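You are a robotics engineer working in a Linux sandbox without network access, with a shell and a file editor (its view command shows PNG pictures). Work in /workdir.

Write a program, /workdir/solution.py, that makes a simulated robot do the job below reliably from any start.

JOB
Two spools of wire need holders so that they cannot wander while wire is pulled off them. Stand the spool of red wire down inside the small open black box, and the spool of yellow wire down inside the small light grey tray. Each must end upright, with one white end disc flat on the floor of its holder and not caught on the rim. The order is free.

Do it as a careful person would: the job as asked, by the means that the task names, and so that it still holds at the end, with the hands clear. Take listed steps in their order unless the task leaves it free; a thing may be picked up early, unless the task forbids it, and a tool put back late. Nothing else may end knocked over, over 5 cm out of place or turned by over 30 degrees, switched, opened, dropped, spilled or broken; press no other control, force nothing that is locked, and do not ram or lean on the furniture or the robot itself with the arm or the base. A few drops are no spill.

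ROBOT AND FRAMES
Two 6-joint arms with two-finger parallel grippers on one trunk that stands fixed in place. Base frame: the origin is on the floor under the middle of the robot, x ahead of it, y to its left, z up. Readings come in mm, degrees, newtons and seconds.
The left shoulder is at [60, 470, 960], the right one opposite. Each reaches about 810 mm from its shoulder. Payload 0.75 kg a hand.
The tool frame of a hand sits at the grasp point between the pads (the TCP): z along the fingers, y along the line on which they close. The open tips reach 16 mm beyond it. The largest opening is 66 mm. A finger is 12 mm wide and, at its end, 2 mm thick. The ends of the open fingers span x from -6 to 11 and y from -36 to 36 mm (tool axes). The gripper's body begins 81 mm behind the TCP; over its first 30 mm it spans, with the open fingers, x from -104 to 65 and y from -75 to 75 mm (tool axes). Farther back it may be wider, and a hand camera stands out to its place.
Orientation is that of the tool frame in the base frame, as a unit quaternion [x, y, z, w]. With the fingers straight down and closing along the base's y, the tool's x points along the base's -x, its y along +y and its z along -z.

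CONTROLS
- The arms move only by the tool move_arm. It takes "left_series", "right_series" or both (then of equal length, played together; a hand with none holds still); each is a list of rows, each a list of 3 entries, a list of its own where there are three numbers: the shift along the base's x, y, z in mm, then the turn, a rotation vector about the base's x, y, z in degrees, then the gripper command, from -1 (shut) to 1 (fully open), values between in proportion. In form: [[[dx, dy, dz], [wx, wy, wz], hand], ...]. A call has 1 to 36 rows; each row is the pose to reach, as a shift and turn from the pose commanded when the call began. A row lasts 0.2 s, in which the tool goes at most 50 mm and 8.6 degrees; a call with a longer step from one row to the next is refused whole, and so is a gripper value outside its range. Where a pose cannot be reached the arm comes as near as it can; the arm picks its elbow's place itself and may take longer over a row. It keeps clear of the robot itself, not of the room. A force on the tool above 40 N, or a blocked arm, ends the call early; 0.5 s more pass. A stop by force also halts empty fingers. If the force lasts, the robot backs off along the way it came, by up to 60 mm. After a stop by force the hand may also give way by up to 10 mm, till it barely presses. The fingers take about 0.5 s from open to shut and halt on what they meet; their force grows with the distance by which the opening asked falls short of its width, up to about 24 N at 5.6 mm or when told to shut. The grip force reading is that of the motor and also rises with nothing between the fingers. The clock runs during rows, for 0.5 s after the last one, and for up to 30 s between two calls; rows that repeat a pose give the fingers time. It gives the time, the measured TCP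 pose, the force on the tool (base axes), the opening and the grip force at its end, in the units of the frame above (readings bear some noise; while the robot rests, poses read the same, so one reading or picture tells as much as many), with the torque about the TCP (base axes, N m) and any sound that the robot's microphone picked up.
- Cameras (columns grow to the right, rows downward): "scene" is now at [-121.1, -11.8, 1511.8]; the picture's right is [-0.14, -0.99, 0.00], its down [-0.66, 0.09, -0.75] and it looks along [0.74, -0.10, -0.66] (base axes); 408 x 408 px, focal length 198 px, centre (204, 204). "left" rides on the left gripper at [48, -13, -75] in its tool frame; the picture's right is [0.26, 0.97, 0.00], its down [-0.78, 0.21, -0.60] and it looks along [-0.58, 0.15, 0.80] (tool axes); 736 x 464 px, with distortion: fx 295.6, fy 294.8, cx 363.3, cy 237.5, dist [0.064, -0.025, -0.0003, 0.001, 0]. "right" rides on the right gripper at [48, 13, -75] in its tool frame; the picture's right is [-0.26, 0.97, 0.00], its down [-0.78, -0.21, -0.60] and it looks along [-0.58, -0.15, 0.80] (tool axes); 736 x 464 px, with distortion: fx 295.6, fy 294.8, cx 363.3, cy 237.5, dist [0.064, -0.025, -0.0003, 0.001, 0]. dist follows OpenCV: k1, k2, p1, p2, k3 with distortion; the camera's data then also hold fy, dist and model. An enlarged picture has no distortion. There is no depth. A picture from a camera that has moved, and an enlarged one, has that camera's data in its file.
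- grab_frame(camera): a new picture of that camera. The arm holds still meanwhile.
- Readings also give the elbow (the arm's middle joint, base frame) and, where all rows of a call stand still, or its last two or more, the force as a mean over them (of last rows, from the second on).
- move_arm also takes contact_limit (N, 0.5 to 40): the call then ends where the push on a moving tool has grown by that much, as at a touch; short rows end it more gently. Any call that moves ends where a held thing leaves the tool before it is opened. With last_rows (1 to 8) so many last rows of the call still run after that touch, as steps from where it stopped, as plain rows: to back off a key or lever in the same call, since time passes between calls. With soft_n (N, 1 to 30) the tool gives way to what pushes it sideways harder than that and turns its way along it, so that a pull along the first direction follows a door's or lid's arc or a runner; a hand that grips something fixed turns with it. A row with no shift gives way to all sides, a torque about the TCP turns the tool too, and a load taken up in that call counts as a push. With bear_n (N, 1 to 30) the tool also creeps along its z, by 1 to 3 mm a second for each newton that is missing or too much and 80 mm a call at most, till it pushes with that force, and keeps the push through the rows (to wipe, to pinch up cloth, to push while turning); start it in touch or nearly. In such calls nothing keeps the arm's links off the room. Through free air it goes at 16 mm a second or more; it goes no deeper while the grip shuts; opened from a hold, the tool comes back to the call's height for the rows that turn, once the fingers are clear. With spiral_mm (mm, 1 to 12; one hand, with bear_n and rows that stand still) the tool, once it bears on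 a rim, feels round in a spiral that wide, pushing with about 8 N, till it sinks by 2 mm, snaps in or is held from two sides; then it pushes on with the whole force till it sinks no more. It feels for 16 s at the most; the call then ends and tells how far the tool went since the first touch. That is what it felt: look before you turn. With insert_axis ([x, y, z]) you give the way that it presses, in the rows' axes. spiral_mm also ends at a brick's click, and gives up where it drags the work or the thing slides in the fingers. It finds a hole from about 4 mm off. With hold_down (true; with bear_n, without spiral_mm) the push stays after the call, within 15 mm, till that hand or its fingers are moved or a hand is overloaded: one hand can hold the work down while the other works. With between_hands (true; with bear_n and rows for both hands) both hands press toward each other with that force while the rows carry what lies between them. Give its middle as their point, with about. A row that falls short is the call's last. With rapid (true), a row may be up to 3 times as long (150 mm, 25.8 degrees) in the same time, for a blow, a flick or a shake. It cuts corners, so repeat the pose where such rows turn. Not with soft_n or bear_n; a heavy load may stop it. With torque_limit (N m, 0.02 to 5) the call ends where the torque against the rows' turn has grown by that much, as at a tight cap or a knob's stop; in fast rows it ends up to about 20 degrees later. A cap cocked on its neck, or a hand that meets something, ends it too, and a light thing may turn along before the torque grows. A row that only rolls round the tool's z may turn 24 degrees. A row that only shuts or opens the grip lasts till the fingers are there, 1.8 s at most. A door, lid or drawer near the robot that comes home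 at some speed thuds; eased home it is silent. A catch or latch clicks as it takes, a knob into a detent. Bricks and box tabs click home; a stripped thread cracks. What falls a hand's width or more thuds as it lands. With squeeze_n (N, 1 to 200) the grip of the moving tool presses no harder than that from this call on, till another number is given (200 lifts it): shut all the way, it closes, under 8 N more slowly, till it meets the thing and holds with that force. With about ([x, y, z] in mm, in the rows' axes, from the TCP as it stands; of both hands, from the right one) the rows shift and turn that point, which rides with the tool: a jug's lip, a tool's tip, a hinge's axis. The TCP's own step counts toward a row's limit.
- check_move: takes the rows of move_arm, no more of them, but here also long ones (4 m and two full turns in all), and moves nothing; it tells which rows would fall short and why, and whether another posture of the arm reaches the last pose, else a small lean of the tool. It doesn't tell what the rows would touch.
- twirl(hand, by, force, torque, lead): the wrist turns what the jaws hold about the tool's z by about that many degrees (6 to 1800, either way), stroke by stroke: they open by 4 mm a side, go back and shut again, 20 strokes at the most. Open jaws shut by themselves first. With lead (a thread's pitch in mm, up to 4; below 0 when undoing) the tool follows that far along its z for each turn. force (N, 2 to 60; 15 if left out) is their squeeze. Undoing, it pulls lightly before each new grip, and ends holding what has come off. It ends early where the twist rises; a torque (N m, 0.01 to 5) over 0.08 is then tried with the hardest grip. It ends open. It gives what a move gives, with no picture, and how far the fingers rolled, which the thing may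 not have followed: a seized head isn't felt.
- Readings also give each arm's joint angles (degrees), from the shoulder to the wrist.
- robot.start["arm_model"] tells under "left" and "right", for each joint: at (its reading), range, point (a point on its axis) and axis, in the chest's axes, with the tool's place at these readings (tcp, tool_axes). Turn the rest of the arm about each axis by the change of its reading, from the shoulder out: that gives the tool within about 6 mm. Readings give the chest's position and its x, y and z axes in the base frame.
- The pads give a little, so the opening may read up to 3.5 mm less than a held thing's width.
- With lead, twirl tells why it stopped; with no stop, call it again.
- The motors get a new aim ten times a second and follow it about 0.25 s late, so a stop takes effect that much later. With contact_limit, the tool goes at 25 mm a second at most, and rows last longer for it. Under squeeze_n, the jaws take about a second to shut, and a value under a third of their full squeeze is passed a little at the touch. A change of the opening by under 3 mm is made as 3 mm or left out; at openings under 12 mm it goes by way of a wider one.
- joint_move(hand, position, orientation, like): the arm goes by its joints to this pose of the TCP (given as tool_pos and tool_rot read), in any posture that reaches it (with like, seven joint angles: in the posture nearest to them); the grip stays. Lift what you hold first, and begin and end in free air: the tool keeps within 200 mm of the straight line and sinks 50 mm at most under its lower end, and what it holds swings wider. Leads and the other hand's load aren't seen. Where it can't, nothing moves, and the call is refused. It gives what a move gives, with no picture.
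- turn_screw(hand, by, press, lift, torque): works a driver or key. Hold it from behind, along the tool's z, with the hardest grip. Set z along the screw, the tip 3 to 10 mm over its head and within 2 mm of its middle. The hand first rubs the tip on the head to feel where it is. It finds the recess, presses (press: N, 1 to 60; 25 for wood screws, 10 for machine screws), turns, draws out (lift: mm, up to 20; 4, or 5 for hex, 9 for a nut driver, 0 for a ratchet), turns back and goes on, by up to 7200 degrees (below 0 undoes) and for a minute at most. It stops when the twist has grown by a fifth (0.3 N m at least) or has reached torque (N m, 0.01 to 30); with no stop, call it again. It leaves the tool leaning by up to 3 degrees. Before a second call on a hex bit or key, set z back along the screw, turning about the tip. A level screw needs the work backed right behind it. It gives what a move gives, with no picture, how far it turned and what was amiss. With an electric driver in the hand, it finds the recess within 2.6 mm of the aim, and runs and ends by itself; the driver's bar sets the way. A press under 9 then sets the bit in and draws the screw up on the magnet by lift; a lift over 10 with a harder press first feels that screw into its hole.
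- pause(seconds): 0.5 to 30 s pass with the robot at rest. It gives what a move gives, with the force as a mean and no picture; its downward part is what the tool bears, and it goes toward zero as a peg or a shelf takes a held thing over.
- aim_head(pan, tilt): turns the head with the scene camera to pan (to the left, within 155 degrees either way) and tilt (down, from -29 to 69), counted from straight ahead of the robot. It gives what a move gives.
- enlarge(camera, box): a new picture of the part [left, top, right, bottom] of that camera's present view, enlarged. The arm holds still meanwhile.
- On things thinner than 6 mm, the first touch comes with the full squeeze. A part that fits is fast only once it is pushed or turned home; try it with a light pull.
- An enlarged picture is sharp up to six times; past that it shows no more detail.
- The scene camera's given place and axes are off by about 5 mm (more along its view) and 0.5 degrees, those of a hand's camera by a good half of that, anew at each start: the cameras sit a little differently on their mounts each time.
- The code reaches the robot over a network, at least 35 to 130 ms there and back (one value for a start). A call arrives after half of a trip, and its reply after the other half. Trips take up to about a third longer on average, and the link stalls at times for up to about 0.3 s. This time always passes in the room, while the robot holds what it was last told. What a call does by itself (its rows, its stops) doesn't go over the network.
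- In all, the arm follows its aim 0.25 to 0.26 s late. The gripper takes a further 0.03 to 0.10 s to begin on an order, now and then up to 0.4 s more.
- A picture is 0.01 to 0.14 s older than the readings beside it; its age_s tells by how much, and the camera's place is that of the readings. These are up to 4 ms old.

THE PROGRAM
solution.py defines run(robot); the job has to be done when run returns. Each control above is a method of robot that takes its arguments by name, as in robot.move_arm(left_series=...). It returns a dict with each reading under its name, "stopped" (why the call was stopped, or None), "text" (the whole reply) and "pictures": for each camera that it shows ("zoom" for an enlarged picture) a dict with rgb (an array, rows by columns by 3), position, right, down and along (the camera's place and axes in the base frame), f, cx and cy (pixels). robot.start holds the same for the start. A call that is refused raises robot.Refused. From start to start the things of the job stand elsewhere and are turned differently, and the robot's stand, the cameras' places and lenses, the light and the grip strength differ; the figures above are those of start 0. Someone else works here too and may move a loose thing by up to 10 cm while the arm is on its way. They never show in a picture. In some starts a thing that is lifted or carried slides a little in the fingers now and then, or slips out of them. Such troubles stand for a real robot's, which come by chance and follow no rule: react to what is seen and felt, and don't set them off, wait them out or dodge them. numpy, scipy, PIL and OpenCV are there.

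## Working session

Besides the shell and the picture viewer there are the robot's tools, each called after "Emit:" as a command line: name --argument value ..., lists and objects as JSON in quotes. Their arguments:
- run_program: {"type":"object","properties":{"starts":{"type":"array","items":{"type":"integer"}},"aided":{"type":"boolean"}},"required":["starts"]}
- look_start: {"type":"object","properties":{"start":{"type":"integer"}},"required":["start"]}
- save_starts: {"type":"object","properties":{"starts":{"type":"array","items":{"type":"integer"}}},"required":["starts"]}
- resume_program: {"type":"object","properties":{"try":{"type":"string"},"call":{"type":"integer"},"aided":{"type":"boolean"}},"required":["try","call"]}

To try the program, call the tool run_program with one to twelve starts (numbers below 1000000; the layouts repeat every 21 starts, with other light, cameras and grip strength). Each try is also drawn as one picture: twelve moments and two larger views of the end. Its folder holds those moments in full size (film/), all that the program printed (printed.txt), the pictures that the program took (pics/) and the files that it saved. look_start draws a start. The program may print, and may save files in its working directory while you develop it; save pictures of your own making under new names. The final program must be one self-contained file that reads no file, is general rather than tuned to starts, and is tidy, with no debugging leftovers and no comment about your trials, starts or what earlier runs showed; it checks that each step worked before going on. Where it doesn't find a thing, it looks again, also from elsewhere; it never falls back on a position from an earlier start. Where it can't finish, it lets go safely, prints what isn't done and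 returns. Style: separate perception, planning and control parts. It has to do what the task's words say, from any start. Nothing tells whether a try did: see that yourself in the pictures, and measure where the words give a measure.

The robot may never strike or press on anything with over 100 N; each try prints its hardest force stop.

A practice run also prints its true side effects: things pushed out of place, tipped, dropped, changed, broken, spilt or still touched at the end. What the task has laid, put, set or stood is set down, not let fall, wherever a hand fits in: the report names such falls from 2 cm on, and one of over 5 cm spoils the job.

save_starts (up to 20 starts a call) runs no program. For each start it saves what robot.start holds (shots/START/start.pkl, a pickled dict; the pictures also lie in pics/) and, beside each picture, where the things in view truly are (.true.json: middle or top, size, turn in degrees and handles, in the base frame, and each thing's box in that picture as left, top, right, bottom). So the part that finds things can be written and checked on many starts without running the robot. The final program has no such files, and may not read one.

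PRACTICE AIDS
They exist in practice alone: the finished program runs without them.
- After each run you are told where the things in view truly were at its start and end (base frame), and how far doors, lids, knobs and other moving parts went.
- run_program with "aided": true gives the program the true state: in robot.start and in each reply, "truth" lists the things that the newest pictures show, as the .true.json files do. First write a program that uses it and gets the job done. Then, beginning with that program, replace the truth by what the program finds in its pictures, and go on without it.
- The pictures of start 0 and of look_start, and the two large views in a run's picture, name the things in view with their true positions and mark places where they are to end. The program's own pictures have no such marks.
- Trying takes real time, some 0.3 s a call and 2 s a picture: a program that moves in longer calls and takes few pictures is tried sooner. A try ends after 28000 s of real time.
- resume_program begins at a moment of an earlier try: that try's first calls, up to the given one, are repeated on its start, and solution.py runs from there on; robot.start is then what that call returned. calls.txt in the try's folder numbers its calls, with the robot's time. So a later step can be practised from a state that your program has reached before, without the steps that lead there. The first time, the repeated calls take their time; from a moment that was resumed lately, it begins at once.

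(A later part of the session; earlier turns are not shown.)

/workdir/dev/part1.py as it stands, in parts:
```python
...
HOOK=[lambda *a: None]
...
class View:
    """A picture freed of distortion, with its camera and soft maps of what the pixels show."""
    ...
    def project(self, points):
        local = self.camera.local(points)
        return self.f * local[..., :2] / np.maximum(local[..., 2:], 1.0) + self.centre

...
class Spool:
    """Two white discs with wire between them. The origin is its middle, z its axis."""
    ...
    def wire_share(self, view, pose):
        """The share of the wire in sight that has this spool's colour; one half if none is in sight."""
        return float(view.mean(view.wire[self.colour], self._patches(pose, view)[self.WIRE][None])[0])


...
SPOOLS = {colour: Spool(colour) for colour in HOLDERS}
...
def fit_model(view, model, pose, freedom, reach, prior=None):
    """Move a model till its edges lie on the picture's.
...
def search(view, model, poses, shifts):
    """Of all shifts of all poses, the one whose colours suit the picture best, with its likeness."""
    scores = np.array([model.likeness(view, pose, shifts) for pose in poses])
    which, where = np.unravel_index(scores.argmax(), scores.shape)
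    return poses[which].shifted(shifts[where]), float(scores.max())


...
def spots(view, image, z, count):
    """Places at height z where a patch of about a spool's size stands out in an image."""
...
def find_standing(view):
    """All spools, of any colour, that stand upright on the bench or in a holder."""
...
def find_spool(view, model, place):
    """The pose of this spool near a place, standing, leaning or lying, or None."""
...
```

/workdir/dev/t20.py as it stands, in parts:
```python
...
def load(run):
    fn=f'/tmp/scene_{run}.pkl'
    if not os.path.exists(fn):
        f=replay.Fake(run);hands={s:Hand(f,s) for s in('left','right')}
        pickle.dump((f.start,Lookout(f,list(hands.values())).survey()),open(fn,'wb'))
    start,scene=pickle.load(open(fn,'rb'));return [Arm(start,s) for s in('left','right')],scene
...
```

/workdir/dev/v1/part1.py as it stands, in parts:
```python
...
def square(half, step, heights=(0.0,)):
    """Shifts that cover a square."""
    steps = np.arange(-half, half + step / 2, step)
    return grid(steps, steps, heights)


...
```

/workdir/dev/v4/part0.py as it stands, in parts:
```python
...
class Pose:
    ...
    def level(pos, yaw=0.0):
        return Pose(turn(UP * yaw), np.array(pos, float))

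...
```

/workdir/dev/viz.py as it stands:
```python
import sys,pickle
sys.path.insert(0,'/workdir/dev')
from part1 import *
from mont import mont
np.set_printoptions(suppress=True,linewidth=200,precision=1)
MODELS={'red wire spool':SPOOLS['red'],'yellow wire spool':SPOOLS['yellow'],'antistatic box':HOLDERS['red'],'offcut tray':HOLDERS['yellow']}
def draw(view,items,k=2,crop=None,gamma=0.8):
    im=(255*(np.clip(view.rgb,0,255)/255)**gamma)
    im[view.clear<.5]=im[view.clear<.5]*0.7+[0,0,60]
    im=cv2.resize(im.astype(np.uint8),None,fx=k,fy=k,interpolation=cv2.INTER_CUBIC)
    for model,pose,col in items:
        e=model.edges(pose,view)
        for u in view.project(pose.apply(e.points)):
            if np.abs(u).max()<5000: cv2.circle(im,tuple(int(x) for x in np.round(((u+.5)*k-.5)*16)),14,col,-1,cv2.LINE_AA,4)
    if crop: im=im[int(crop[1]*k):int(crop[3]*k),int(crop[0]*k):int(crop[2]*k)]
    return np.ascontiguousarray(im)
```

View /workdir/runs/022_start112/film.png

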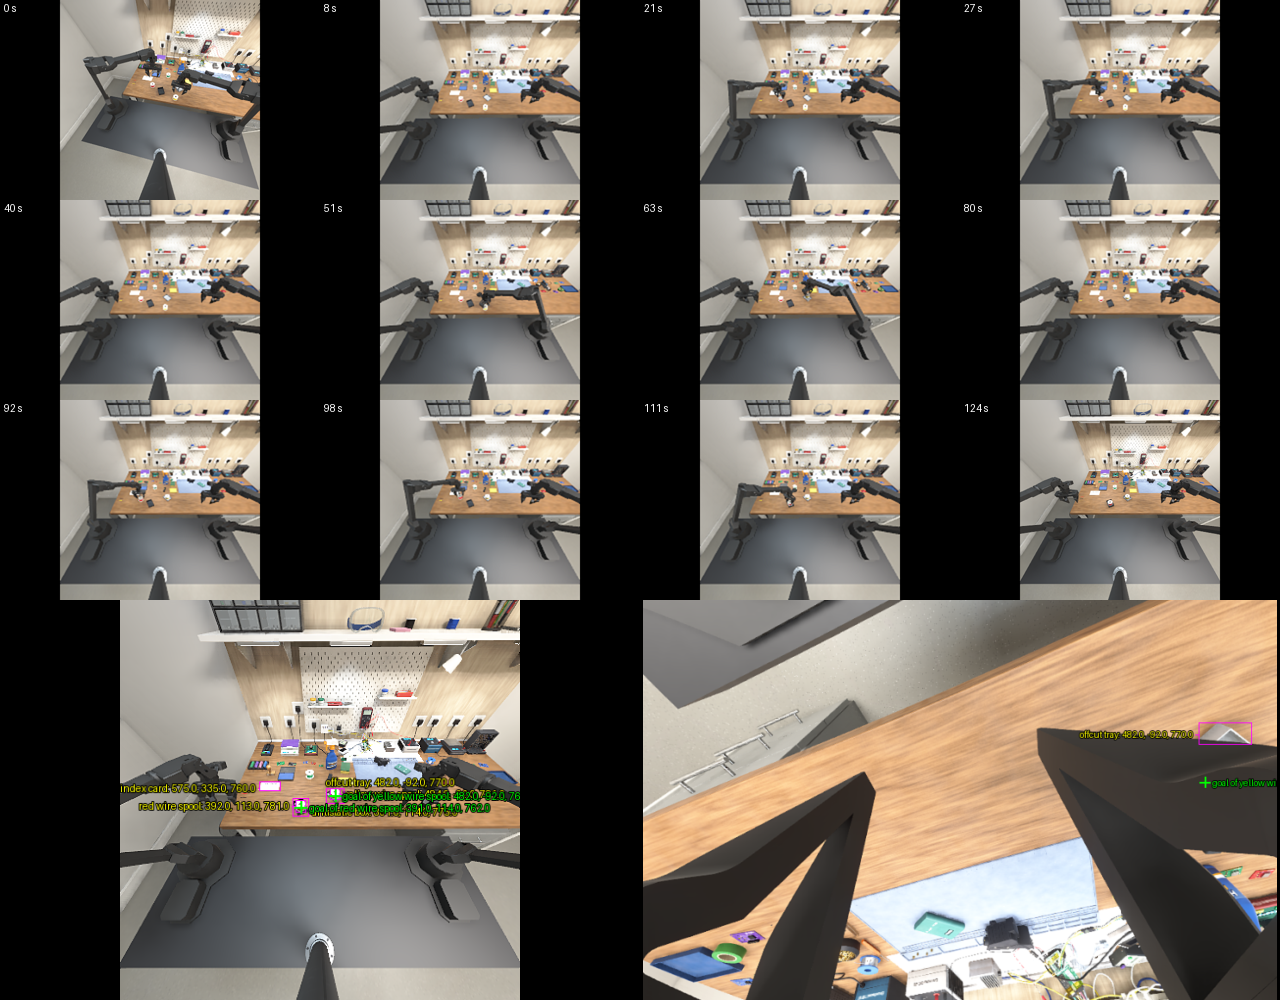

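Emit:
run_program --starts '[11,12,13,14,15]'

```text
start 11: the program ran to its end; ended at 180 s after 110 calls; force stops 0; side effects: none; picture: runs/023_start11/film.png
truly, at the start (base frame, mm): red wire spool middle [296.0, -5.0, 779.0], turned 108.0 degrees; antistatic box top [475.0, 36.0, 762.0], turned -45.0 degrees; yellow wire spool middle [366.0, -164.0, 779.0], turned 10.0 degrees; offcut tray top [474.0, -86.0, 762.0], turned -84.0 degrees; offcut tray middle [474.0, -86.0, 770.0], turned -84.0 degrees; antistatic brush middle [570.0, -215.0, 773.0], turned -15.0 degrees; antistatic box lid middle [560.0, -330.0, 764.0], turned -90.0 degrees; antistatic box middle [475.0, 36.0, 775.0], turned -45.0 degrees; flux remover spray trigger middle [694.0, -196.0, 940.0], turned to -0.0 degrees (shut 0.0, open 20.0); index card middle [525.0, 185.0, 760.0], turned -90.0 degrees; cable offcut middle [393.0, 330.0, 762.0], turned -90.0 degrees; cable offcut middle [423.0, 330.0, 762.0], turned -90.0 degrees; green wire spool middle [615.0, -80.0, 779.0], turned -90.0 degrees; cable offcut middle [453.0, 330.0, 762.0], turned -90.0 degrees; flux remover spray middle [705.0, -225.0, 872.0], turned -70.0 degrees; sponge middle [685.0, -335.0, 776.0]
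truly, at the end (base frame, mm): red wire spool middle [475.0, 33.0, 781.0], turned 46.0 degrees; antistatic box top [475.0, 36.0, 762.0], turned -45.0 degrees; yellow wire spool middle [473.0, -86.0, 781.0], turned 23.0 degrees; offcut tray top [474.0, -86.0, 762.0], turned -84.0 degrees; antistatic box lid middle [560.0, -330.0, 764.0], turned -90.0 degrees; index card middle [525.0, 185.0, 760.0], turned -90.0 degrees; antistatic brush middle [570.0, -215.0, 773.0], turned -15.0 degrees; offcut tray middle [474.0, -86.0, 770.0], turned -84.0 degrees
truly, parts that move: flux remover spray trigger turns from 0 (shut) to 20 (open) degrees: -0 at the start, -0 to -0 on the way, -0 at the end
red spool: the spool is not to be seen where it was
yellow spool: stopped in row 9 (right hand): the held thing left the tool; the commanded pose is now the measured one
yellow spool: stopped in row 7 (right hand): the held thing left the tool; the commanded pose is now the measured one
red spool in the black box: done
yellow spool in the grey tray: done

start 12: the program ran to its end; ended at 89 s after 61 calls; force stops 0; side effects: none; picture: runs/023_start12/film.png
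truly, at the start (base frame, mm): red wire spool middle [337.0, 166.0, 779.0], turned -175.0 degrees; antistatic box top [434.0, 105.0, 762.0], turned -63.0 degrees; yellow wire spool middle [317.0, -66.0, 779.0], turned 119.0 degrees; offcut tray top [379.0, -210.0, 762.0], turned -104.0 degrees; antistatic box middle [434.0, 105.0, 775.0], turned -63.0 degrees; index card middle [525.0, 285.0, 760.0], turned -90.0 degrees; ink pad middle [640.0, 185.0, 768.0], turned -90.0 degrees; green wire spool middle [615.0, 20.0, 779.0], turned -90.0 degrees; offcut tray middle [379.0, -210.0, 770.0], turned -104.0 degrees; rubber stamp middle [640.0, 300.0, 799.0], turned -90.0 degrees; cable offcut middle [393.0, 430.0, 762.0], turned -90.0 degrees; cable offcut middle [423.0, 430.0, 762.0], turned -90.0 degrees; cable offcut middle [453.0, 430.0, 762.0], turned -90.0 degrees; antistatic brush middle [570.0, -115.0, 773.0], turned -15.0 degrees; flux remover spray trigger middle [694.0, -96.0, 940.0], turned to -0.0 degrees (shut 0.0, open 20.0); antistatic box lid middle [560.0, -230.0, 764.0], turned -90.0 degrees
truly, at the end (base frame, mm): red wire spool middle [433.0, 105.0, 781.0], turned -123.0 degrees; antistatic box top [434.0, 105.0, 762.0], turned -63.0 degrees; yellow wire spool middle [379.0, -210.0, 781.0], turned 100.0 degrees; offcut tray top [379.0, -210.0, 762.0], turned -104.0 degrees; offcut tray middle [379.0, -210.0, 770.0], turned -104.0 degrees; index card middle [525.0, 285.0, 760.0], turned -90.0 degrees; antistatic box middle [434.0, 105.0, 775.0], turned -63.0 degrees; antistatic box lid middle [560.0, -230.0, 764.0], turned -90.0 degrees
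truly, parts that move: flux remover spray trigger turns from 0 (shut) to 20 (open) degrees: -0 at the start, -0 to -0 on the way, -0 at the end
red spool in the black box: done
yellow spool in the grey tray: done

start 13: the program ran to its end; ended at 87 s after 59 calls; force stops 0; side effects: none; picture: runs/023_start13/film.png
truly, at the start (base frame, mm): red wire spool middle [415.0, 204.0, 779.0], turned -169.0 degrees; antistatic box top [385.0, 92.0, 762.0], turned -22.0 degrees; yellow wire spool middle [247.0, 19.0, 779.0], turned -160.0 degrees; offcut tray top [377.0, -186.0, 762.0], turned 121.0 degrees; offcut tray middle [377.0, -186.0, 770.0], turned 121.0 degrees; antistatic box middle [385.0, 92.0, 775.0], turned -22.0 degrees; antistatic brush middle [570.0, -115.0, 773.0], turned -15.0 degrees; index card middle [525.0, 285.0, 760.0], turned -90.0 degrees; antistatic box lid middle [560.0, -230.0, 764.0], turned -90.0 degrees; cable offcut middle [393.0, 430.0, 762.0], turned -90.0 degrees; cable offcut middle [423.0, 430.0, 762.0], turned -90.0 degrees; cable offcut middle [453.0, 430.0, 762.0], turned -90.0 degrees; flux remover spray trigger middle [694.0, -96.0, 940.0], turned to -0.0 degrees (shut 0.0, open 20.0); green wire spool middle [615.0, 20.0, 779.0], turned -90.0 degrees; ink pad middle [640.0, 185.0, 768.0], turned -90.0 degrees; rubber stamp middle [640.0, 300.0, 799.0], turned -90.0 degrees
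truly, at the end (base frame, mm): red wire spool middle [386.0, 92.0, 781.0], turned 143.0 degrees; antistatic box top [385.0, 92.0, 762.0], turned -22.0 degrees; yellow wire spool middle [378.0, -184.0, 781.0], turned 169.0 degrees; offcut tray top [377.0, -186.0, 762.0], turned 121.0 degrees; offcut tray middle [377.0, -186.0, 770.0], turned 121.0 degrees; index card middle [525.0, 285.0, 760.0], turned -90.0 degrees; antistatic box middle [385.0, 92.0, 775.0], turned -22.0 degrees; antistatic box lid middle [560.0, -230.0, 764.0], turned -90.0 degrees
truly, parts that move: flux remover spray trigger turns from 0 (shut) to 20 (open) degrees: -0 at the start, -0 to -0 on the way, -0 at the end
red spool in the black box: done
yellow spool in the grey tray: done

start 14: the program ran to its end; ended at 92 s after 59 calls; force stops 0; side effects: none; picture: runs/023_start14/film.png
truly, at the start (base frame, mm): red wire spool middle [447.0, 171.0, 779.0], turned -80.0 degrees; antistatic box top [355.0, 82.0, 762.0], turned 82.0 degrees; yellow wire spool middle [315.0, -192.0, 779.0], turned -8.0 degrees; offcut tray top [443.0, -84.0, 762.0], turned 97.0 degrees; antistatic box middle [355.0, 82.0, 775.0], turned 82.0 degrees; offcut tray middle [443.0, -84.0, 770.0], turned 97.0 degrees; antistatic box lid middle [560.0, -230.0, 764.0], turned -90.0 degrees; antistatic brush middle [570.0, -115.0, 773.0], turned -15.0 degrees; flux remover spray trigger middle [694.0, -96.0, 940.0], turned to -0.0 degrees (shut 0.0, open 20.0); index card middle [525.0, 285.0, 760.0], turned -90.0 degrees; flux remover spray middle [705.0, -125.0, 872.0], turned -70.0 degrees; green wire spool middle [615.0, 20.0, 779.0], turned -90.0 degrees; sponge middle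 [685.0, -235.0, 776.0]; ink pad middle [640.0, 185.0, 768.0], turned -90.0 degrees; cable offcut middle [393.0, 430.0, 762.0], turned -90.0 degrees; cable offcut middle [423.0, 430.0, 762.0], turned -90.0 degrees
truly, at the end (base frame, mm): red wire spool middle [354.0, 81.0, 781.0], turned -80.0 degrees; antistatic box top [355.0, 82.0, 762.0], turned 82.0 degrees; yellow wire spool middle [445.0, -84.0, 781.0], turned -13.0 degrees; offcut tray top [443.0, -84.0, 762.0], turned 97.0 degrees; index card middle [525.0, 285.0, 760.0], turned -90.0 degrees; antistatic box middle [355.0, 82.0, 775.0], turned 82.0 degrees; antistatic box lid middle [560.0, -230.0, 764.0], turned -90.0 degrees; offcut tray middle [443.0, -84.0, 770.0], turned 97.0 degrees
truly, parts that move: flux remover spray trigger turns from 0 (shut) to 20 (open) degrees: -0 at the start, -0 to -0 on the way, -0 at the end
red spool in the black box: done
yellow spool in the grey tray: done

start 15: the program ran to its end; ended at 93 s after 63 calls; force stops 0; side effects: none; picture: runs/023_start15/film.png
truly, at the start (base frame, mm): red wire spool middle [437.0, 170.0, 779.0], turned -170.0 degrees; antistatic box top [457.0, 38.0, 762.0], turned -84.0 degrees; yellow wire spool middle [372.0, -40.0, 779.0], turned -12.0 degrees; offcut tray top [479.0, -140.0, 762.0], turned -15.0 degrees; offcut tray middle [479.0, -140.0, 770.0], turned -15.0 degrees; antistatic box middle [457.0, 38.0, 775.0], turned -84.0 degrees; index card middle [575.0, 335.0, 760.0], turned -90.0 degrees; cable offcut middle [443.0, 480.0, 762.0], turned -90.0 degrees; antistatic brush middle [620.0, -65.0, 773.0], turned -15.0 degrees; cable offcut middle [473.0, 480.0, 762.0], turned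 -90.0 degrees; antistatic box lid middle [610.0, -180.0, 764.0], turned -90.0 degrees; ink pad middle [690.0, 235.0, 768.0], turned -90.0 degrees; green wire spool middle [665.0, 70.0, 779.0], turned -90.0 degrees; rubber stamp middle [690.0, 350.0, 799.0], turned -90.0 degrees; flux remover spray trigger middle [745.0, -46.0, 940.0], turned to -0.0 degrees (shut 0.0, open 20.0)
truly, at the end (base frame, mm): red wire spool middle [456.0, 39.0, 781.0], turned -143.0 degrees; antistatic box top [457.0, 38.0, 762.0], turned -84.0 degrees; yellow wire spool middle [480.0, -139.0, 781.0], turned -24.0 degrees; offcut tray top [479.0, -140.0, 762.0], turned -15.0 degrees; offcut tray middle [479.0, -140.0, 770.0], turned -15.0 degrees; index card middle [575.0, 335.0, 760.0], turned -90.0 degrees
truly, parts that move: flux remover spray trigger turns from 0 (shut) to 20 (open) degrees: -0 at the start, -0 to -0 on the way, -0 at the end
red spool in the black box: done
yellow spool in the grey tray: done
```

Emit:
run_program --starts '[16,17,18,19,20]'

```text
start 16: the program ran to its end; ended at 90 s after 60 calls; force stops 0; side effects: none; picture: runs/024_start16/film.png
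truly, at the start (base frame, mm): red wire spool middle [312.0, 190.0, 779.0], turned -76.0 degrees; antistatic box top [473.0, 63.0, 762.0], turned -74.0 degrees; yellow wire spool middle [339.0, -134.0, 779.0], turned -53.0 degrees; offcut tray top [456.0, -189.0, 762.0], turned 11.0 degrees; offcut tray middle [456.0, -189.0, 770.0], turned 11.0 degrees; antistatic box lid middle [560.0, -230.0, 764.0], turned -90.0 degrees; antistatic brush middle [570.0, -115.0, 773.0], turned -15.0 degrees; antistatic box middle [473.0, 63.0, 775.0], turned -74.0 degrees; sponge middle [685.0, -235.0, 776.0]; flux remover spray middle [705.0, -125.0, 872.0], turned -70.0 degrees; index card middle [525.0, 285.0, 760.0], turned -90.0 degrees; cable offcut middle [393.0, 430.0, 762.0], turned -90.0 degrees; green wire spool middle [615.0, 20.0, 779.0], turned -90.0 degrees; ink pad middle [640.0, 185.0, 768.0], turned -90.0 degrees; rubber stamp middle [640.0, 300.0, 799.0], turned -90.0 degrees; speed sensor board middle [805.0, -237.0, 765.0], turned -90.0 degrees
truly, at the end (base frame, mm): red wire spool middle [474.0, 63.0, 781.0], turned -41.0 degrees; antistatic box top [473.0, 63.0, 762.0], turned -74.0 degrees; yellow wire spool middle [456.0, -189.0, 781.0], turned -71.0 degrees; offcut tray top [456.0, -189.0, 762.0], turned 11.0 degrees; offcut tray middle [456.0, -189.0, 770.0], turned 11.0 degrees; index card middle [525.0, 285.0, 760.0], turned -90.0 degrees; antistatic box lid middle [560.0, -230.0, 764.0], turned -90.0 degrees
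red spool in the black box: done
yellow spool in the grey tray: done

start 17: the program ran to its end; ended at 98 s after 68 calls; force stops 0; side effects: none; picture: runs/024_start17/film.png
truly, at the start (base frame, mm): red wire spool middle [247.0, 29.0, 779.0], turned -87.0 degrees; antistatic box top [489.0, 87.0, 762.0], turned -84.0 degrees; yellow wire spool middle [320.0, -79.0, 779.0], turned -154.0 degrees; offcut tray top [426.0, -212.0, 762.0], turned -168.0 degrees; antistatic box middle [489.0, 87.0, 775.0], turned -84.0 degrees; offcut tray middle [426.0, -212.0, 770.0], turned -168.0 degrees; index card middle [525.0, 285.0, 760.0], turned -90.0 degrees; antistatic brush middle [570.0, -115.0, 773.0], turned -15.0 degrees; green wire spool middle [615.0, 20.0, 779.0], turned -90.0 degrees; antistatic box lid middle [560.0, -230.0, 764.0], turned -90.0 degrees; ink pad middle [640.0, 185.0, 768.0], turned -90.0 degrees; flux remover spray trigger middle [694.0, -96.0, 940.0], turned to -0.0 degrees (shut 0.0, open 20.0); cable offcut middle [393.0, 430.0, 762.0], turned -90.0 degrees; cable offcut middle [423.0, 430.0, 762.0], turned -90.0 degrees; cable offcut middle [453.0, 430.0, 762.0], turned -90.0 degrees; rubber stamp middle [640.0, 300.0, 799.0], turned -90.0 degrees
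truly, at the end (base frame, mm): red wire spool middle [489.0, 86.0, 781.0], turned -38.0 degrees; antistatic box top [489.0, 87.0, 762.0], turned -84.0 degrees; yellow wire spool middle [427.0, -211.0, 781.0], turned -172.0 degrees; offcut tray top [426.0, -212.0, 762.0], turned -168.0 degrees; offcut tray middle [426.0, -212.0, 770.0], turned -168.0 degrees; index card middle [525.0, 285.0, 760.0], turned -90.0 degrees; antistatic box lid middle [560.0, -230.0, 764.0], turned -90.0 degrees
truly, parts that move: flux remover spray trigger turns from 0 (shut) to 20 (open) degrees: -0 at the start, -0 to -0 on the way, -0 at the end
red spool in the black box: done
yellow spool in the grey tray: done

start 18: the program ran to its end; ended at 96 s after 65 calls; force stops 0; side effects: none; picture: runs/024_start18/film.png
truly, at the start (base frame, mm): red wire spool middle [323.0, 39.0, 779.0], turned 57.0 degrees; antistatic box top [460.0, 158.0, 762.0], turned -85.0 degrees; yellow wire spool middle [432.0, -79.0, 779.0], turned 91.0 degrees; offcut tray top [346.0, -175.0, 762.0], turned -32.0 degrees; offcut tray middle [346.0, -175.0, 770.0], turned -32.0 degrees; antistatic box middle [460.0, 158.0, 775.0], turned -85.0 degrees; antistatic brush middle [570.0, -115.0, 773.0], turned -15.0 degrees; antistatic box lid middle [560.0, -230.0, 764.0], turned -90.0 degrees; flux remover spray trigger middle [694.0, -96.0, 940.0], turned to -0.0 degrees (shut 0.0, open 20.0); green wire spool middle [615.0, 20.0, 779.0], turned -90.0 degrees; index card middle [525.0, 285.0, 760.0], turned -90.0 degrees; flux remover spray middle [705.0, -125.0, 872.0], turned -70.0 degrees; sponge middle [685.0, -235.0, 776.0]; ink pad middle [640.0, 185.0, 768.0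], turned -90.0 degrees; cable offcut middle [393.0, 430.0, 762.0], turned -90.0 degrees; cable offcut middle [423.0, 430.0, 762.0], turned -90.0 degrees
truly, at the end (base frame, mm): red wire spool middle [461.0, 157.0, 781.0], turned 99.0 degrees; antistatic box top [460.0, 158.0, 762.0], turned -85.0 degrees; yellow wire spool middle [347.0, -175.0, 781.0], turned 91.0 degrees; offcut tray top [346.0, -175.0, 762.0], turned -32.0 degrees; offcut tray middle [346.0, -175.0, 770.0], turned -32.0 degrees; index card middle [525.0, 285.0, 760.0], turned -90.0 degrees; antistatic box middle [460.0, 158.0, 775.0], turned -85.0 degrees; antistatic box lid middle [560.0, -230.0, 764.0], turned -90.0 degrees
truly, parts that move: flux remover spray trigger turns from 0 (shut) to 20 (open) degrees: -0 at the start, -0 to -0 on the way, -0 at the end
red spool in the black box: done
yellow spool in the grey tray: done

start 19: the program ran to its end; ended at 101 s after 63 calls; force stops 0; side effects: none; picture: runs/024_start19/film.png
truly, at the start (base frame, mm): red wire spool middle [430.0, 97.0, 779.0], turned -51.0 degrees; antistatic box top [573.0, 151.0, 762.0], turned 161.0 degrees; yellow wire spool middle [375.0, -170.0, 779.0], turned 48.0 degrees; offcut tray top [454.0, -19.0, 762.0], turned 144.0 degrees; offcut tray middle [454.0, -19.0, 770.0], turned 144.0 degrees; antistatic box middle [573.0, 151.0, 775.0], turned 161.0 degrees; index card middle [625.0, 285.0, 760.0], turned -90.0 degrees; antistatic brush middle [670.0, -115.0, 773.0], turned -15.0 degrees; antistatic box lid middle [660.0, -230.0, 764.0], turned -90.0 degrees
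truly, at the end (base frame, mm): red wire spool middle [574.0, 151.0, 781.0], turned -93.0 degrees; antistatic box top [573.0, 151.0, 762.0], turned 161.0 degrees; yellow wire spool middle [455.0, -18.0, 781.0], turned 54.0 degrees; offcut tray top [454.0, -19.0, 762.0], turned 144.0 degrees
truly, parts that move: flux remover spray trigger turns from 0 (shut) to 20 (open) degrees: -0 at the start, -0 to -0 on the way, -0 at the end
red spool in the black box: done
yellow spool in the grey tray: done

start 20: the program ran to its end; ended at 196 s after 120 calls; force stops 0; side effects: none; picture: runs/024_start20/film.png
truly, at the start (base frame, mm): red wire spool middle [448.0, -38.0, 779.0], turned 87.0 degrees; antistatic box top [517.0, 119.0, 762.0], turned 171.0 degrees; yellow wire spool middle [369.0, -64.0, 779.0], turned -156.0 degrees; offcut tray top [514.0, -173.0, 762.0], turned -77.0 degrees; antistatic box middle [517.0, 119.0, 775.0], turned 171.0 degrees; offcut tray middle [514.0, -173.0, 770.0], turned -77.0 degrees; index card middle [575.0, 235.0, 760.0], turned -90.0 degrees; cable offcut middle [443.0, 380.0, 762.0], turned -90.0 degrees; antistatic brush middle [620.0, -165.0, 773.0], turned -15.0 degrees; ink pad middle [690.0, 135.0, 768.0], turned -90.0 degrees; antistatic box lid middle [610.0, -280.0, 764.0], turned -90.0 degrees; flux remover spray trigger middle [744.0, -146.0, 940.0], turned to -0.0 degrees (shut 0.0, open 20.0); green wire spool middle [665.0, -30.0, 779.0], turned -90.0 degrees; rubber stamp middle [690.0, 250.0, 799.0], turned -90.0 degrees
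truly, at the end (base frame, mm): red wire spool middle [517.0, 118.0, 781.0], turned 69.0 degrees; antistatic box top [517.0, 119.0, 762.0], turned 171.0 degrees; yellow wire spool middle [514.0, -172.0, 781.0], turned 117.0 degrees; offcut tray top [514.0, -173.0, 762.0], turned -77.0 degrees; offcut tray middle [514.0, -173.0, 770.0], turned -77.0 degrees; index card middle [575.0, 235.0, 760.0], turned -90.0 degrees; antistatic box lid middle [610.0, -280.0, 764.0], turned -90.0 degrees; antistatic box middle [517.0, 119.0, 775.0], turned 171.0 degrees
truly, parts that move: flux remover spray trigger turns from 0 (shut) to 20 (open) degrees: -0 at the start, -0 to -0 on the way, -0 at the end
yellow spool: stopped in row 6 (right hand): the held thing left the tool; the commanded pose is now the measured one
yellow spool: stopped in row 6 (right hand): the held thing left the tool; the commanded pose is now the measured one
yellow spool: stopped in row 8 (right hand): the held thing left the tool; the commanded pose is now the measured one
red spool in the black box: done
yellow spool in the grey tray: done
```

```bash
cd /workdir; ls runs/024_start20 runs/024_start20/pics | tail -14; python3 - <<'E'
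import glob,cv2,numpy as np
rows=[]
for d in [f'runs/023_start{i}' for i in range(11,16)]+[f'runs/024_start{i}' for i in range(16,21)]:
    z=sorted(glob.glob(d+'/pics/*zoom*.png'))[-2:]
    ims=[]
    for p in z:
        im=cv2.imread(p);h,w=im.shape[:2]
        im=cv2.resize(im[h//4:3*h//4,w//4:3*w//4],(250,250),interpolation=cv2.INTER_CUBIC)
        cv2.putText(im,d.split('_')[1],(4,16),0,0.55,(255,0,0),2);ims.append(im)
    rows.append(np.vstack(ims))
cv2.imwrite('pics/final10.png',np.vstack([np.hstack(rows[:5]),np.hstack(rows[5:])]))
E
```

```text
131_right.json
131_right.png
134_right.json
134_right.png
136_right.json
136_right.png
142_right.json
142_right.png
144_zoom.json
144_zoom.png
145_zoom.json
145_zoom.png
146_zoom.json
146_zoom.png
```

View /workdir/pics/final10.png

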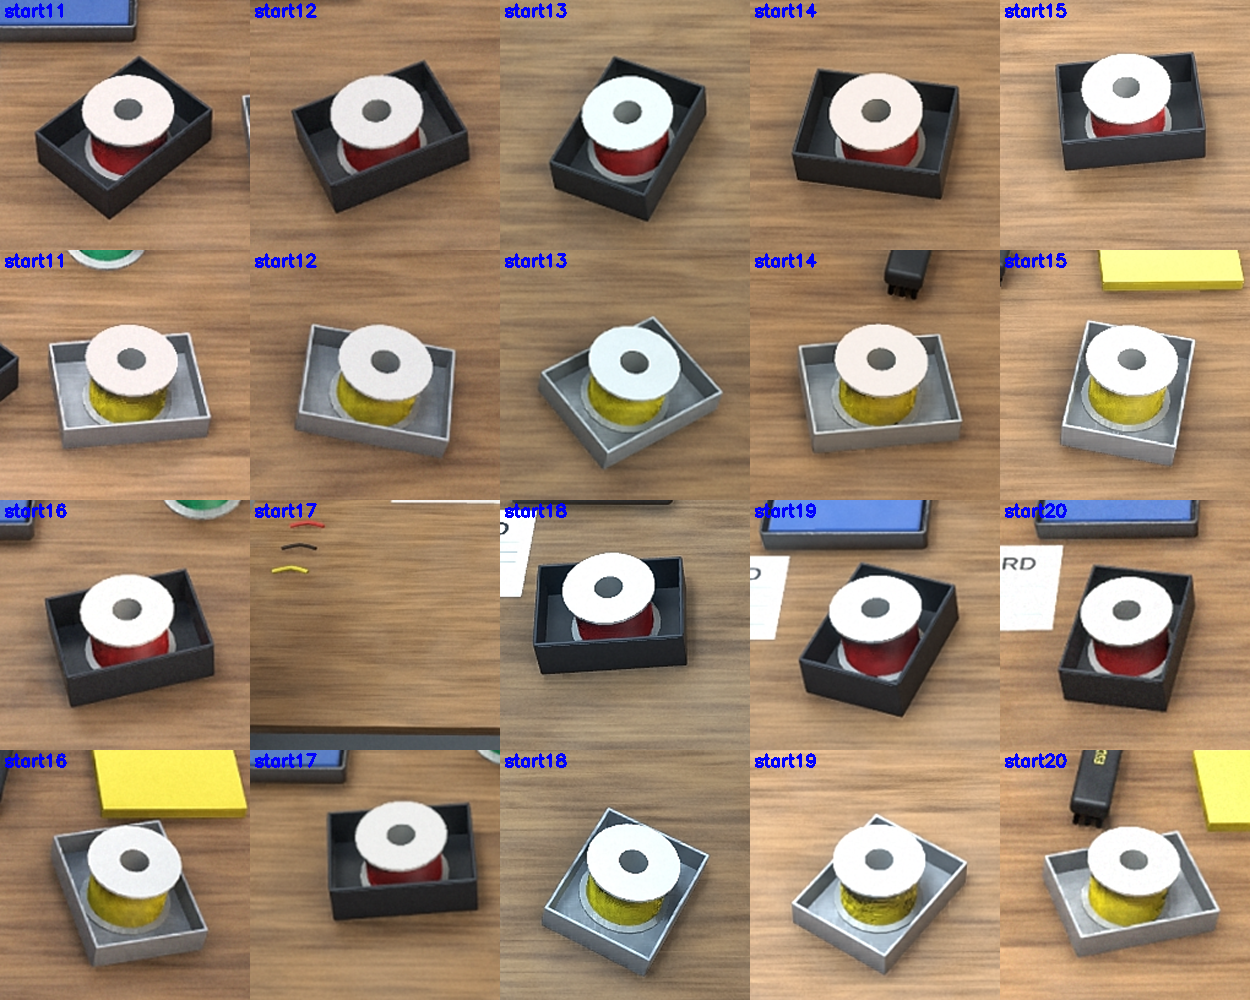

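```bash
cd /workdir; tail -14 runs/024_start17/calls.txt | cut -c1-170; ls runs/024_start17/pics | tail -20 | tr '\n' ' '; cat runs/024_start17/pics/$(ls runs/024_start17/pics | tail -2 | head -1); sed -n 1,60p dev/replay.py; sed -n 1,40p dev/base.py
```

```text
55 79.8 s grab_frame
56 81.8 s move_arm
57 83.4 s move_arm
58 85.6 s move_arm
59 87.7 s move_arm
60 87.8 s grab_frame
61 92.0 s move_arm
62 92.0 s enlarge
63 92.6 s enlarge
64 93.6 s enlarge
65 95.5 s enlarge
66 96.0 s enlarge
67 97.0 s enlarge
68 97.5 s enlarge
064_right.json 064_right.png 067_right.json 067_right.png 073_right.json 073_right.png 076_zoom.json 076_zoom.png 077_zoom.json 077_zoom.png 078_zoom.json 078_zoom.png 079_zoom.json 079_zoom.png 080_zoom.json 080_zoom.png 081_zoom.json 081_zoom.png 083_zoom.json 083_zoom.png {"position": [-129.8, 0.1, 1496.7], "right": [0.001, -1.0, 0.0], "down": [-0.7882, -0.0008, -0.6154], "along": [0.6154, 0.0006, -0.7882], "f": 1224.9, "cx": 338.8, "cy": 253.7, "age_s": 0.122}import pickle,glob,json,cv2,numpy as np,re,os
def load(run):
    d=f'/workdir/runs/{run}';recs=pickle.load(open(d+'/recs.pkl','rb'))
    fs=[f for f in sorted(glob.glob(d+'/pics/*.png')) if not os.path.basename(f).startswith('000')]
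    def pic(f):
        p=json.load(open(f[:-4]+'.json'));p['rgb']=cv2.imread(f)[...,::-1].copy();return p
    k=0
    for n,kw,o in recs:
        o['pictures']={}
        if n in('grab_frame','enlarge'):
            cam='zoom' if n=='enlarge' else kw['camera'];assert fs[k].endswith(cam+'.png'),(fs[k],cam)
            o['pictures'][cam]=pic(fs[k]);k+=1
    if os.path.exists(d+'/start.pkl'): start=pickle.load(open(d+'/start.pkl','rb'))
    else: start=pickle.load(open(f"/workdir/shots/{run.split('start')[1]}/start.pkl",'rb'))
    return start,recs
class Fake:
    class Refused(Exception): pass
    def __init__(s,run): s.start,s.recs=load(run);s.n=0
    def __getattr__(s,name):
        def call(**kw):
            n,_,o=s.recs[s.n];assert n==name,(s.n,n,name);s.n+=1;return o
        return call
import numpy as np, pickle, os, time
from scipy.spatial.transform import Rotation as Rot
from kin import *
np.set_printoptions(suppress=True,linewidth=200)
DOWN=np.diag([-1.,1,-1])
def down(yaw,lean=0): return Rot.from_euler('z',yaw,degrees=True).as_matrix()@Rot.from_euler('y',-lean,degrees=True).as_matrix()@DOWN
LOG=[]
class Arm:
    def __init__(s,robot,side):
        s.r=robot;s.side=side;s.last=robot.start;s.K=Kin(robot.start,side)
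        s.p=np.array(robot.start[side+'_tool_pos']);s.R=Rot.from_quat(robot.start[side+'_tool_rot']).as_matrix();s.g=1
    def qm(s): return np.array(s.last[s.side+'_joint angles'])[J]
    def qc(s): return s.K.ik(s.p,s.R,s.qm())
    def path(s,poses,tag='',**kw):
        rows=[[list(p-s.p),list(Rot.from_matrix(R@s.R.T).as_rotvec(degrees=True)),s.g] for p,R in poses]
        o=s.r.move_arm(**{s.side+'_series':rows},**kw)
        s.p,s.R=poses[-1];s.last=o
        p,R=s.p,s.R
        m=np.array(o[s.side+'_tool_pos']);Rm=Rot.from_quat(o[s.side+'_tool_rot']).as_matrix()
        extra=[l for l in o['text'].split('\n') if not l.startswith(('left_','right_','chest','head','t:','left joints','right joints'))]
        say(tag,'t',o['t'],'cmd',p.round(1),'err',(m-p).round(1),Rot.from_matrix(Rm@R.T).as_rotvec(degrees=True).round(1),'dq',(s.qm()-s.qc()).round(1),'F',o[s.side+'_wrist_force'],'gap',o[s.side+'_finger_gap'],o[s.side+'_finger_force'],o['stopped'],extra)
        o['cmd']=(s.side,s.p,s.R,s.qc())
        LOG.append((tag,o))
        return o
    def go(s,p=None,R=None,g=None,step=30,tag='',hold=1,**kw):
        p=s.p if p is None else np.array(p,float);R=s.R if R is None else R
        if g is not None:s.g=g
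        d=p-s.p;w=Rot.from_matrix(R@s.R.T).as_rotvec()
        n=int(max(1,np.ceil(np.linalg.norm(d)/step),np.ceil(np.degrees(np.linalg.norm(w))/7)))
        poses=[(s.p+d*(i+1)/n,rotv(w*(i+1)/n)@s.R) for i in range(n)]
        return s.path(poses+[poses[-1]]*hold,tag,**kw)
    def pic(s,tag):
        o=s.r.grab_frame(camera=s.side);LOG.append((tag,o));return o
def save(): pickle.dump(LOG,open('log.pkl','wb'))
def say(*a):
    with open('log.txt','a') as f: print(*a,file=f)
```

```bash
cd /workdir/dev; cat > t21.py <<'E'
import sys,json,cv2,numpy as np
import part1 as M
from viz import draw
np.set_printoptions(precision=2,suppress=True)
d='/workdir/runs/024_start17/pics/'
def V(n):
    p=json.load(open(d+n+'.json'));p['rgb']=cv2.imread(d+n+'.png')[...,::-1].copy();return M.View(p)
def hook(*a):
    if len(a)==5 and isinstance(a[1],M.View): print(a[0],a[3].support,a[3].count,a[3].pose.pos,a[3].pose.tilt)
    else: print(*a)
M.HOOK[0]=hook
v=V('076_zoom')
st=M.find_standing(v);print([p.pos for p in st],[[m.wire_share(v,p) for m in M.SPOOLS.values()] for p in st])
print('spots',M.spots(v,v.wire['red'],785,6))
sp=M.spots(v,v.pale*np.minimum(v.blue,1.0),798,20)
for s in sp:
    if np.linalg.norm(s[:2]-[489,86])<50:
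        pose,l=M.search(v,M.Spool(),[M.Pose.level(s-19*M.UP)],M.square(30,3));f=M.fit_model(v,M.Spool(),pose,M.STANDING,4);print(s,pose.pos,l,f.support,f.count,f.pose.pos)
ims=[cv2.resize(cv2.imread(d+f'{n:03d}_zoom.png'),(400,300)) for n in (77,78,79,80,81,83)]
cv2.imwrite('/workdir/pics/m.png',np.vstack([cv2.resize(cv2.imread(d+'076_zoom.png'),(1200,900))[200:700],np.hstack(ims[:3]),np.hstack(ims[3:])]))
for n in ('077_zoom','078_zoom','079_zoom'):
    for c in M.SPOOLS:
        w=V(n)
        for seed in [p.pos for p in st]:
            px=w.project(seed)
            if np.linalg.norm(px-np.array(w.rgb.shape[1::-1])/2)<60: print(n,c,seed,M.find_spool(w,M.SPOOLS[c],seed) is not None)
E
python3 t21.py
```

```text
[array([495.92,  87.58, 779.  ]), array([621.32,  19.48, 779.  ]), array([ 429.27, -212.8 ,  779.  ])] [[0.40476399660110474, 0.018161602318286896], [0.017565561458468437, 0.017565561458468437], [0.018524562940001488, 0.9593155980110168]]
spots [array([474.,  84., 785.])]
[494.  88. 798.] [497.  88. 779.] 0.9535364989993935 0.89937106918239 143 [495.92  87.58 779.  ]
spool 0.3310810810810811 49 [505.31  89.33 779.  ] 15.865653611388325
  likeness 0.8439278710472683 wire 0.9541766047477722 tilt 15.865653611388325
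077_zoom red [495.92  87.58 779.  ] False
spool 0.44366197183098594 63 [507.69  87.55 779.  ] 26.69310281821063
  likeness 0.8192768045382985 wire 0.5 tilt 26.69310281821063
077_zoom yellow [495.92  87.58 779.  ] False
spool 0.38513513513513514 57 [ 436.91 -214.51  779.  ] 18.29844069883113
  likeness 0.7248921227142976 wire 0.03343701362609863 tilt 18.29844069883113
078_zoom red [ 429.27 -212.8   779.  ] False
spool 0.9038461538461539 141 [ 429.34 -212.94  779.  ] 0.9872944381286209
  likeness 0.9777841692524286 wire 0.981407642364502 tilt 0.9872944381286209
078_zoom yellow [ 429.27 -212.8   779.  ] True
```

View /workdir/pics/m.png

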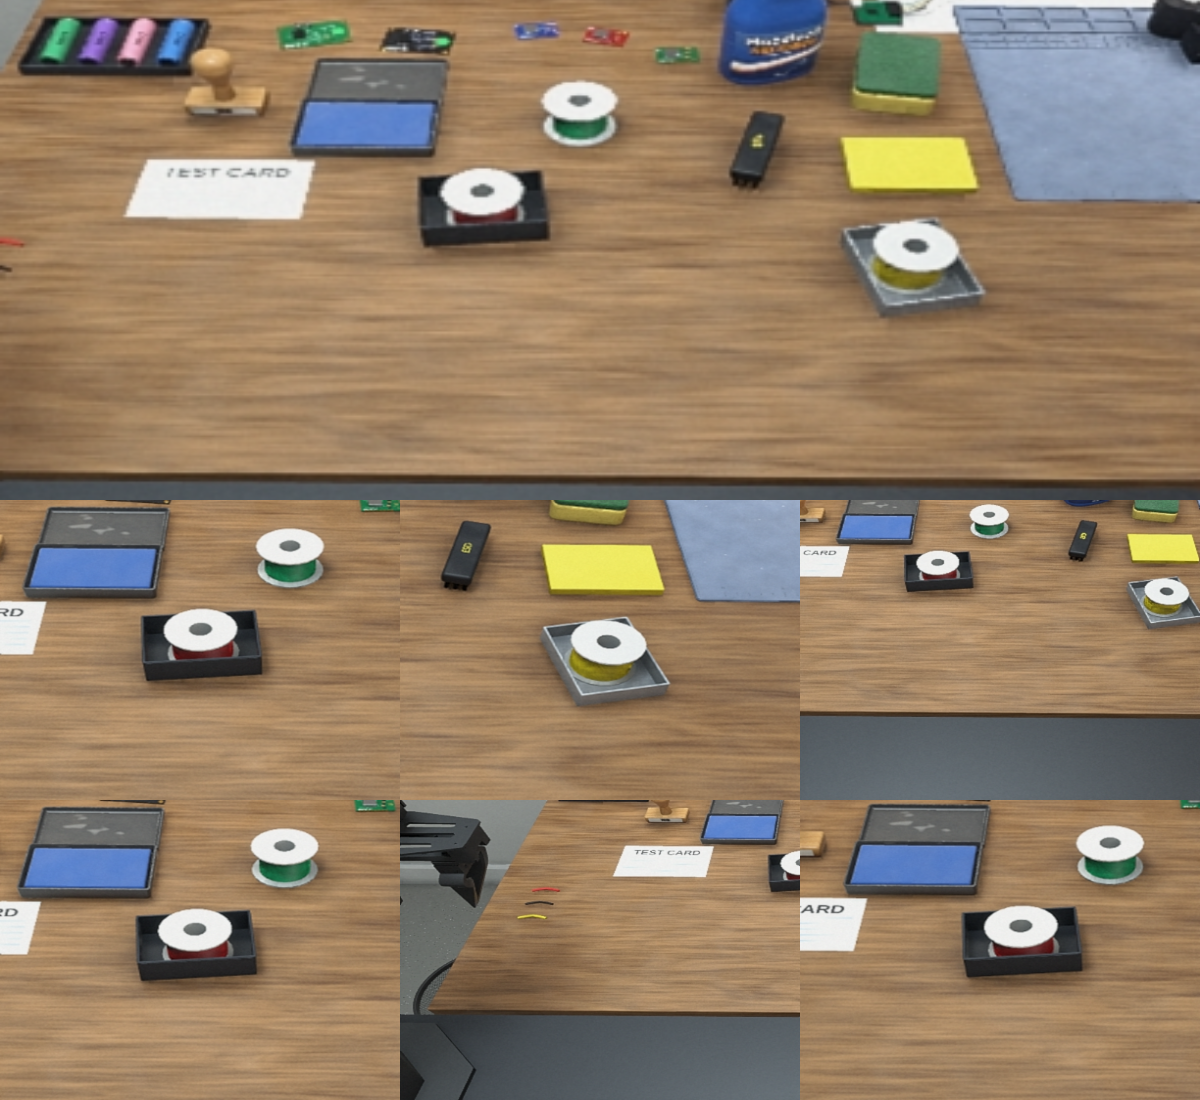

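```bash
cd /workdir/dev; cat t7.py; cat t5.py
```

```text
"""offline: find_spool on every head zoom that shows a tilted spool"""
import sys,glob,time
from viz import *
import replay
def cases(pats):
    for run in sorted(sum((glob.glob('/workdir/runs/'+p+'*') for p in pats),[])):
        run=run.split('/')[-1]
        try: start,recs=replay.load(run)
        except Exception as e: print(run,'skip',repr(e)[:80]);continue
        seen=set()
        for i,(n,kw,o) in enumerate(recs):
            if n=='enlarge' and kw['box'][2]-kw['box'][0]<100:
                for t in o.get('truth',[]):
                    if t['name'] in('red wire spool','yellow wire spool') and 5<t.get('tilt',0)<175:
                        v=View(o['pictures']['zoom']);u=v.project(np.array(t['centre']))
                        key=(t['name'],tuple(np.round(np.array(t['centre'])/4)))
                        if key in seen or np.abs(u-204).max()>50: continue
                        seen.add(key);yield run,i+1,v,t
if __name__=='__main__':
    ims=[];last=[]
    HOOK[0]=lambda *a: last.append(a)
    for run,i,v,t in cases(sys.argv[1:]):
        m=MODELS[t['name']];seed=min(spots(v,v.wire[m.colour],BENCH_Z+25,2),key=lambda p:np.linalg.norm(p-t['centre']))
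        t0=time.time();p=find_spool(v,m,seed);f=last[-2][3]
        print(run,i,m.colour,'true tilt',t['tilt'],'->',None if p is None else (round(p.tilt),p.pos-t['centre']),'sup %.2f'%f.support,'like %.2f'%last[-1][1],'%.1fs'%(time.time()-t0))
        ims.append(draw(v,[(m,f.pose,(0,255,0) if p else (255,0,0))],k=2,crop=(124,124,284,284)))
    mont(ims,min(5,len(ims)))
import sys,time,glob,json
from viz import *
import part1 as P
from replay import load
def L(f):
    p=json.load(open(f[:-4]+'.json'));p['rgb']=cv2.imread(f)[...,::-1].copy();return p
ims=[]
for s in [0,1,2,4,5,6,7,8,9,10]:
    fs=sorted(glob.glob(f'/workdir/runs/008_start{s}/pics/*zoom.png'))
    for f in (fs[0],fs[-1]):
        t=time.time();v=View(L(f));st=find_standing(v);items=[(Spool(),p,(0,255,0)) for p in st]
        out=[]
        for p in st:
            out.append('%.2f/%.2f r%.2f y%.2f'%(Spool().likeness(v,p,np.zeros((1,3)))[0],fit_model(v,Spool(),p,STANDING,2).support,SPOOLS['red'].wire_share(v,p),SPOOLS['yellow'].wire_share(v,p)))
        pts,room=free_places(v)
        for p in st: v.hide(p,Spool.hulls(1.5))
        for c,h in HOLDERS.items():
            p=find_holder(v,h,st)
            if p: items.append((h,p,(255,0,255)));out.append('%s %.2f'%(c,h.likeness(v,p,np.zeros((1,3)))[0]))
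        print(s,out,'%.1fs'%(time.time()-t))
        im=draw(v,items,k=1.3)
        for u in v.project(pts[::3]): cv2.circle(im,tuple(int(x) for x in u*1.3),0,(0,255,255),-1)
        if f==fs[-1] and s in (0,1,4,7,8,9): ims.append(im[60:420])
mont(ims,3)
```

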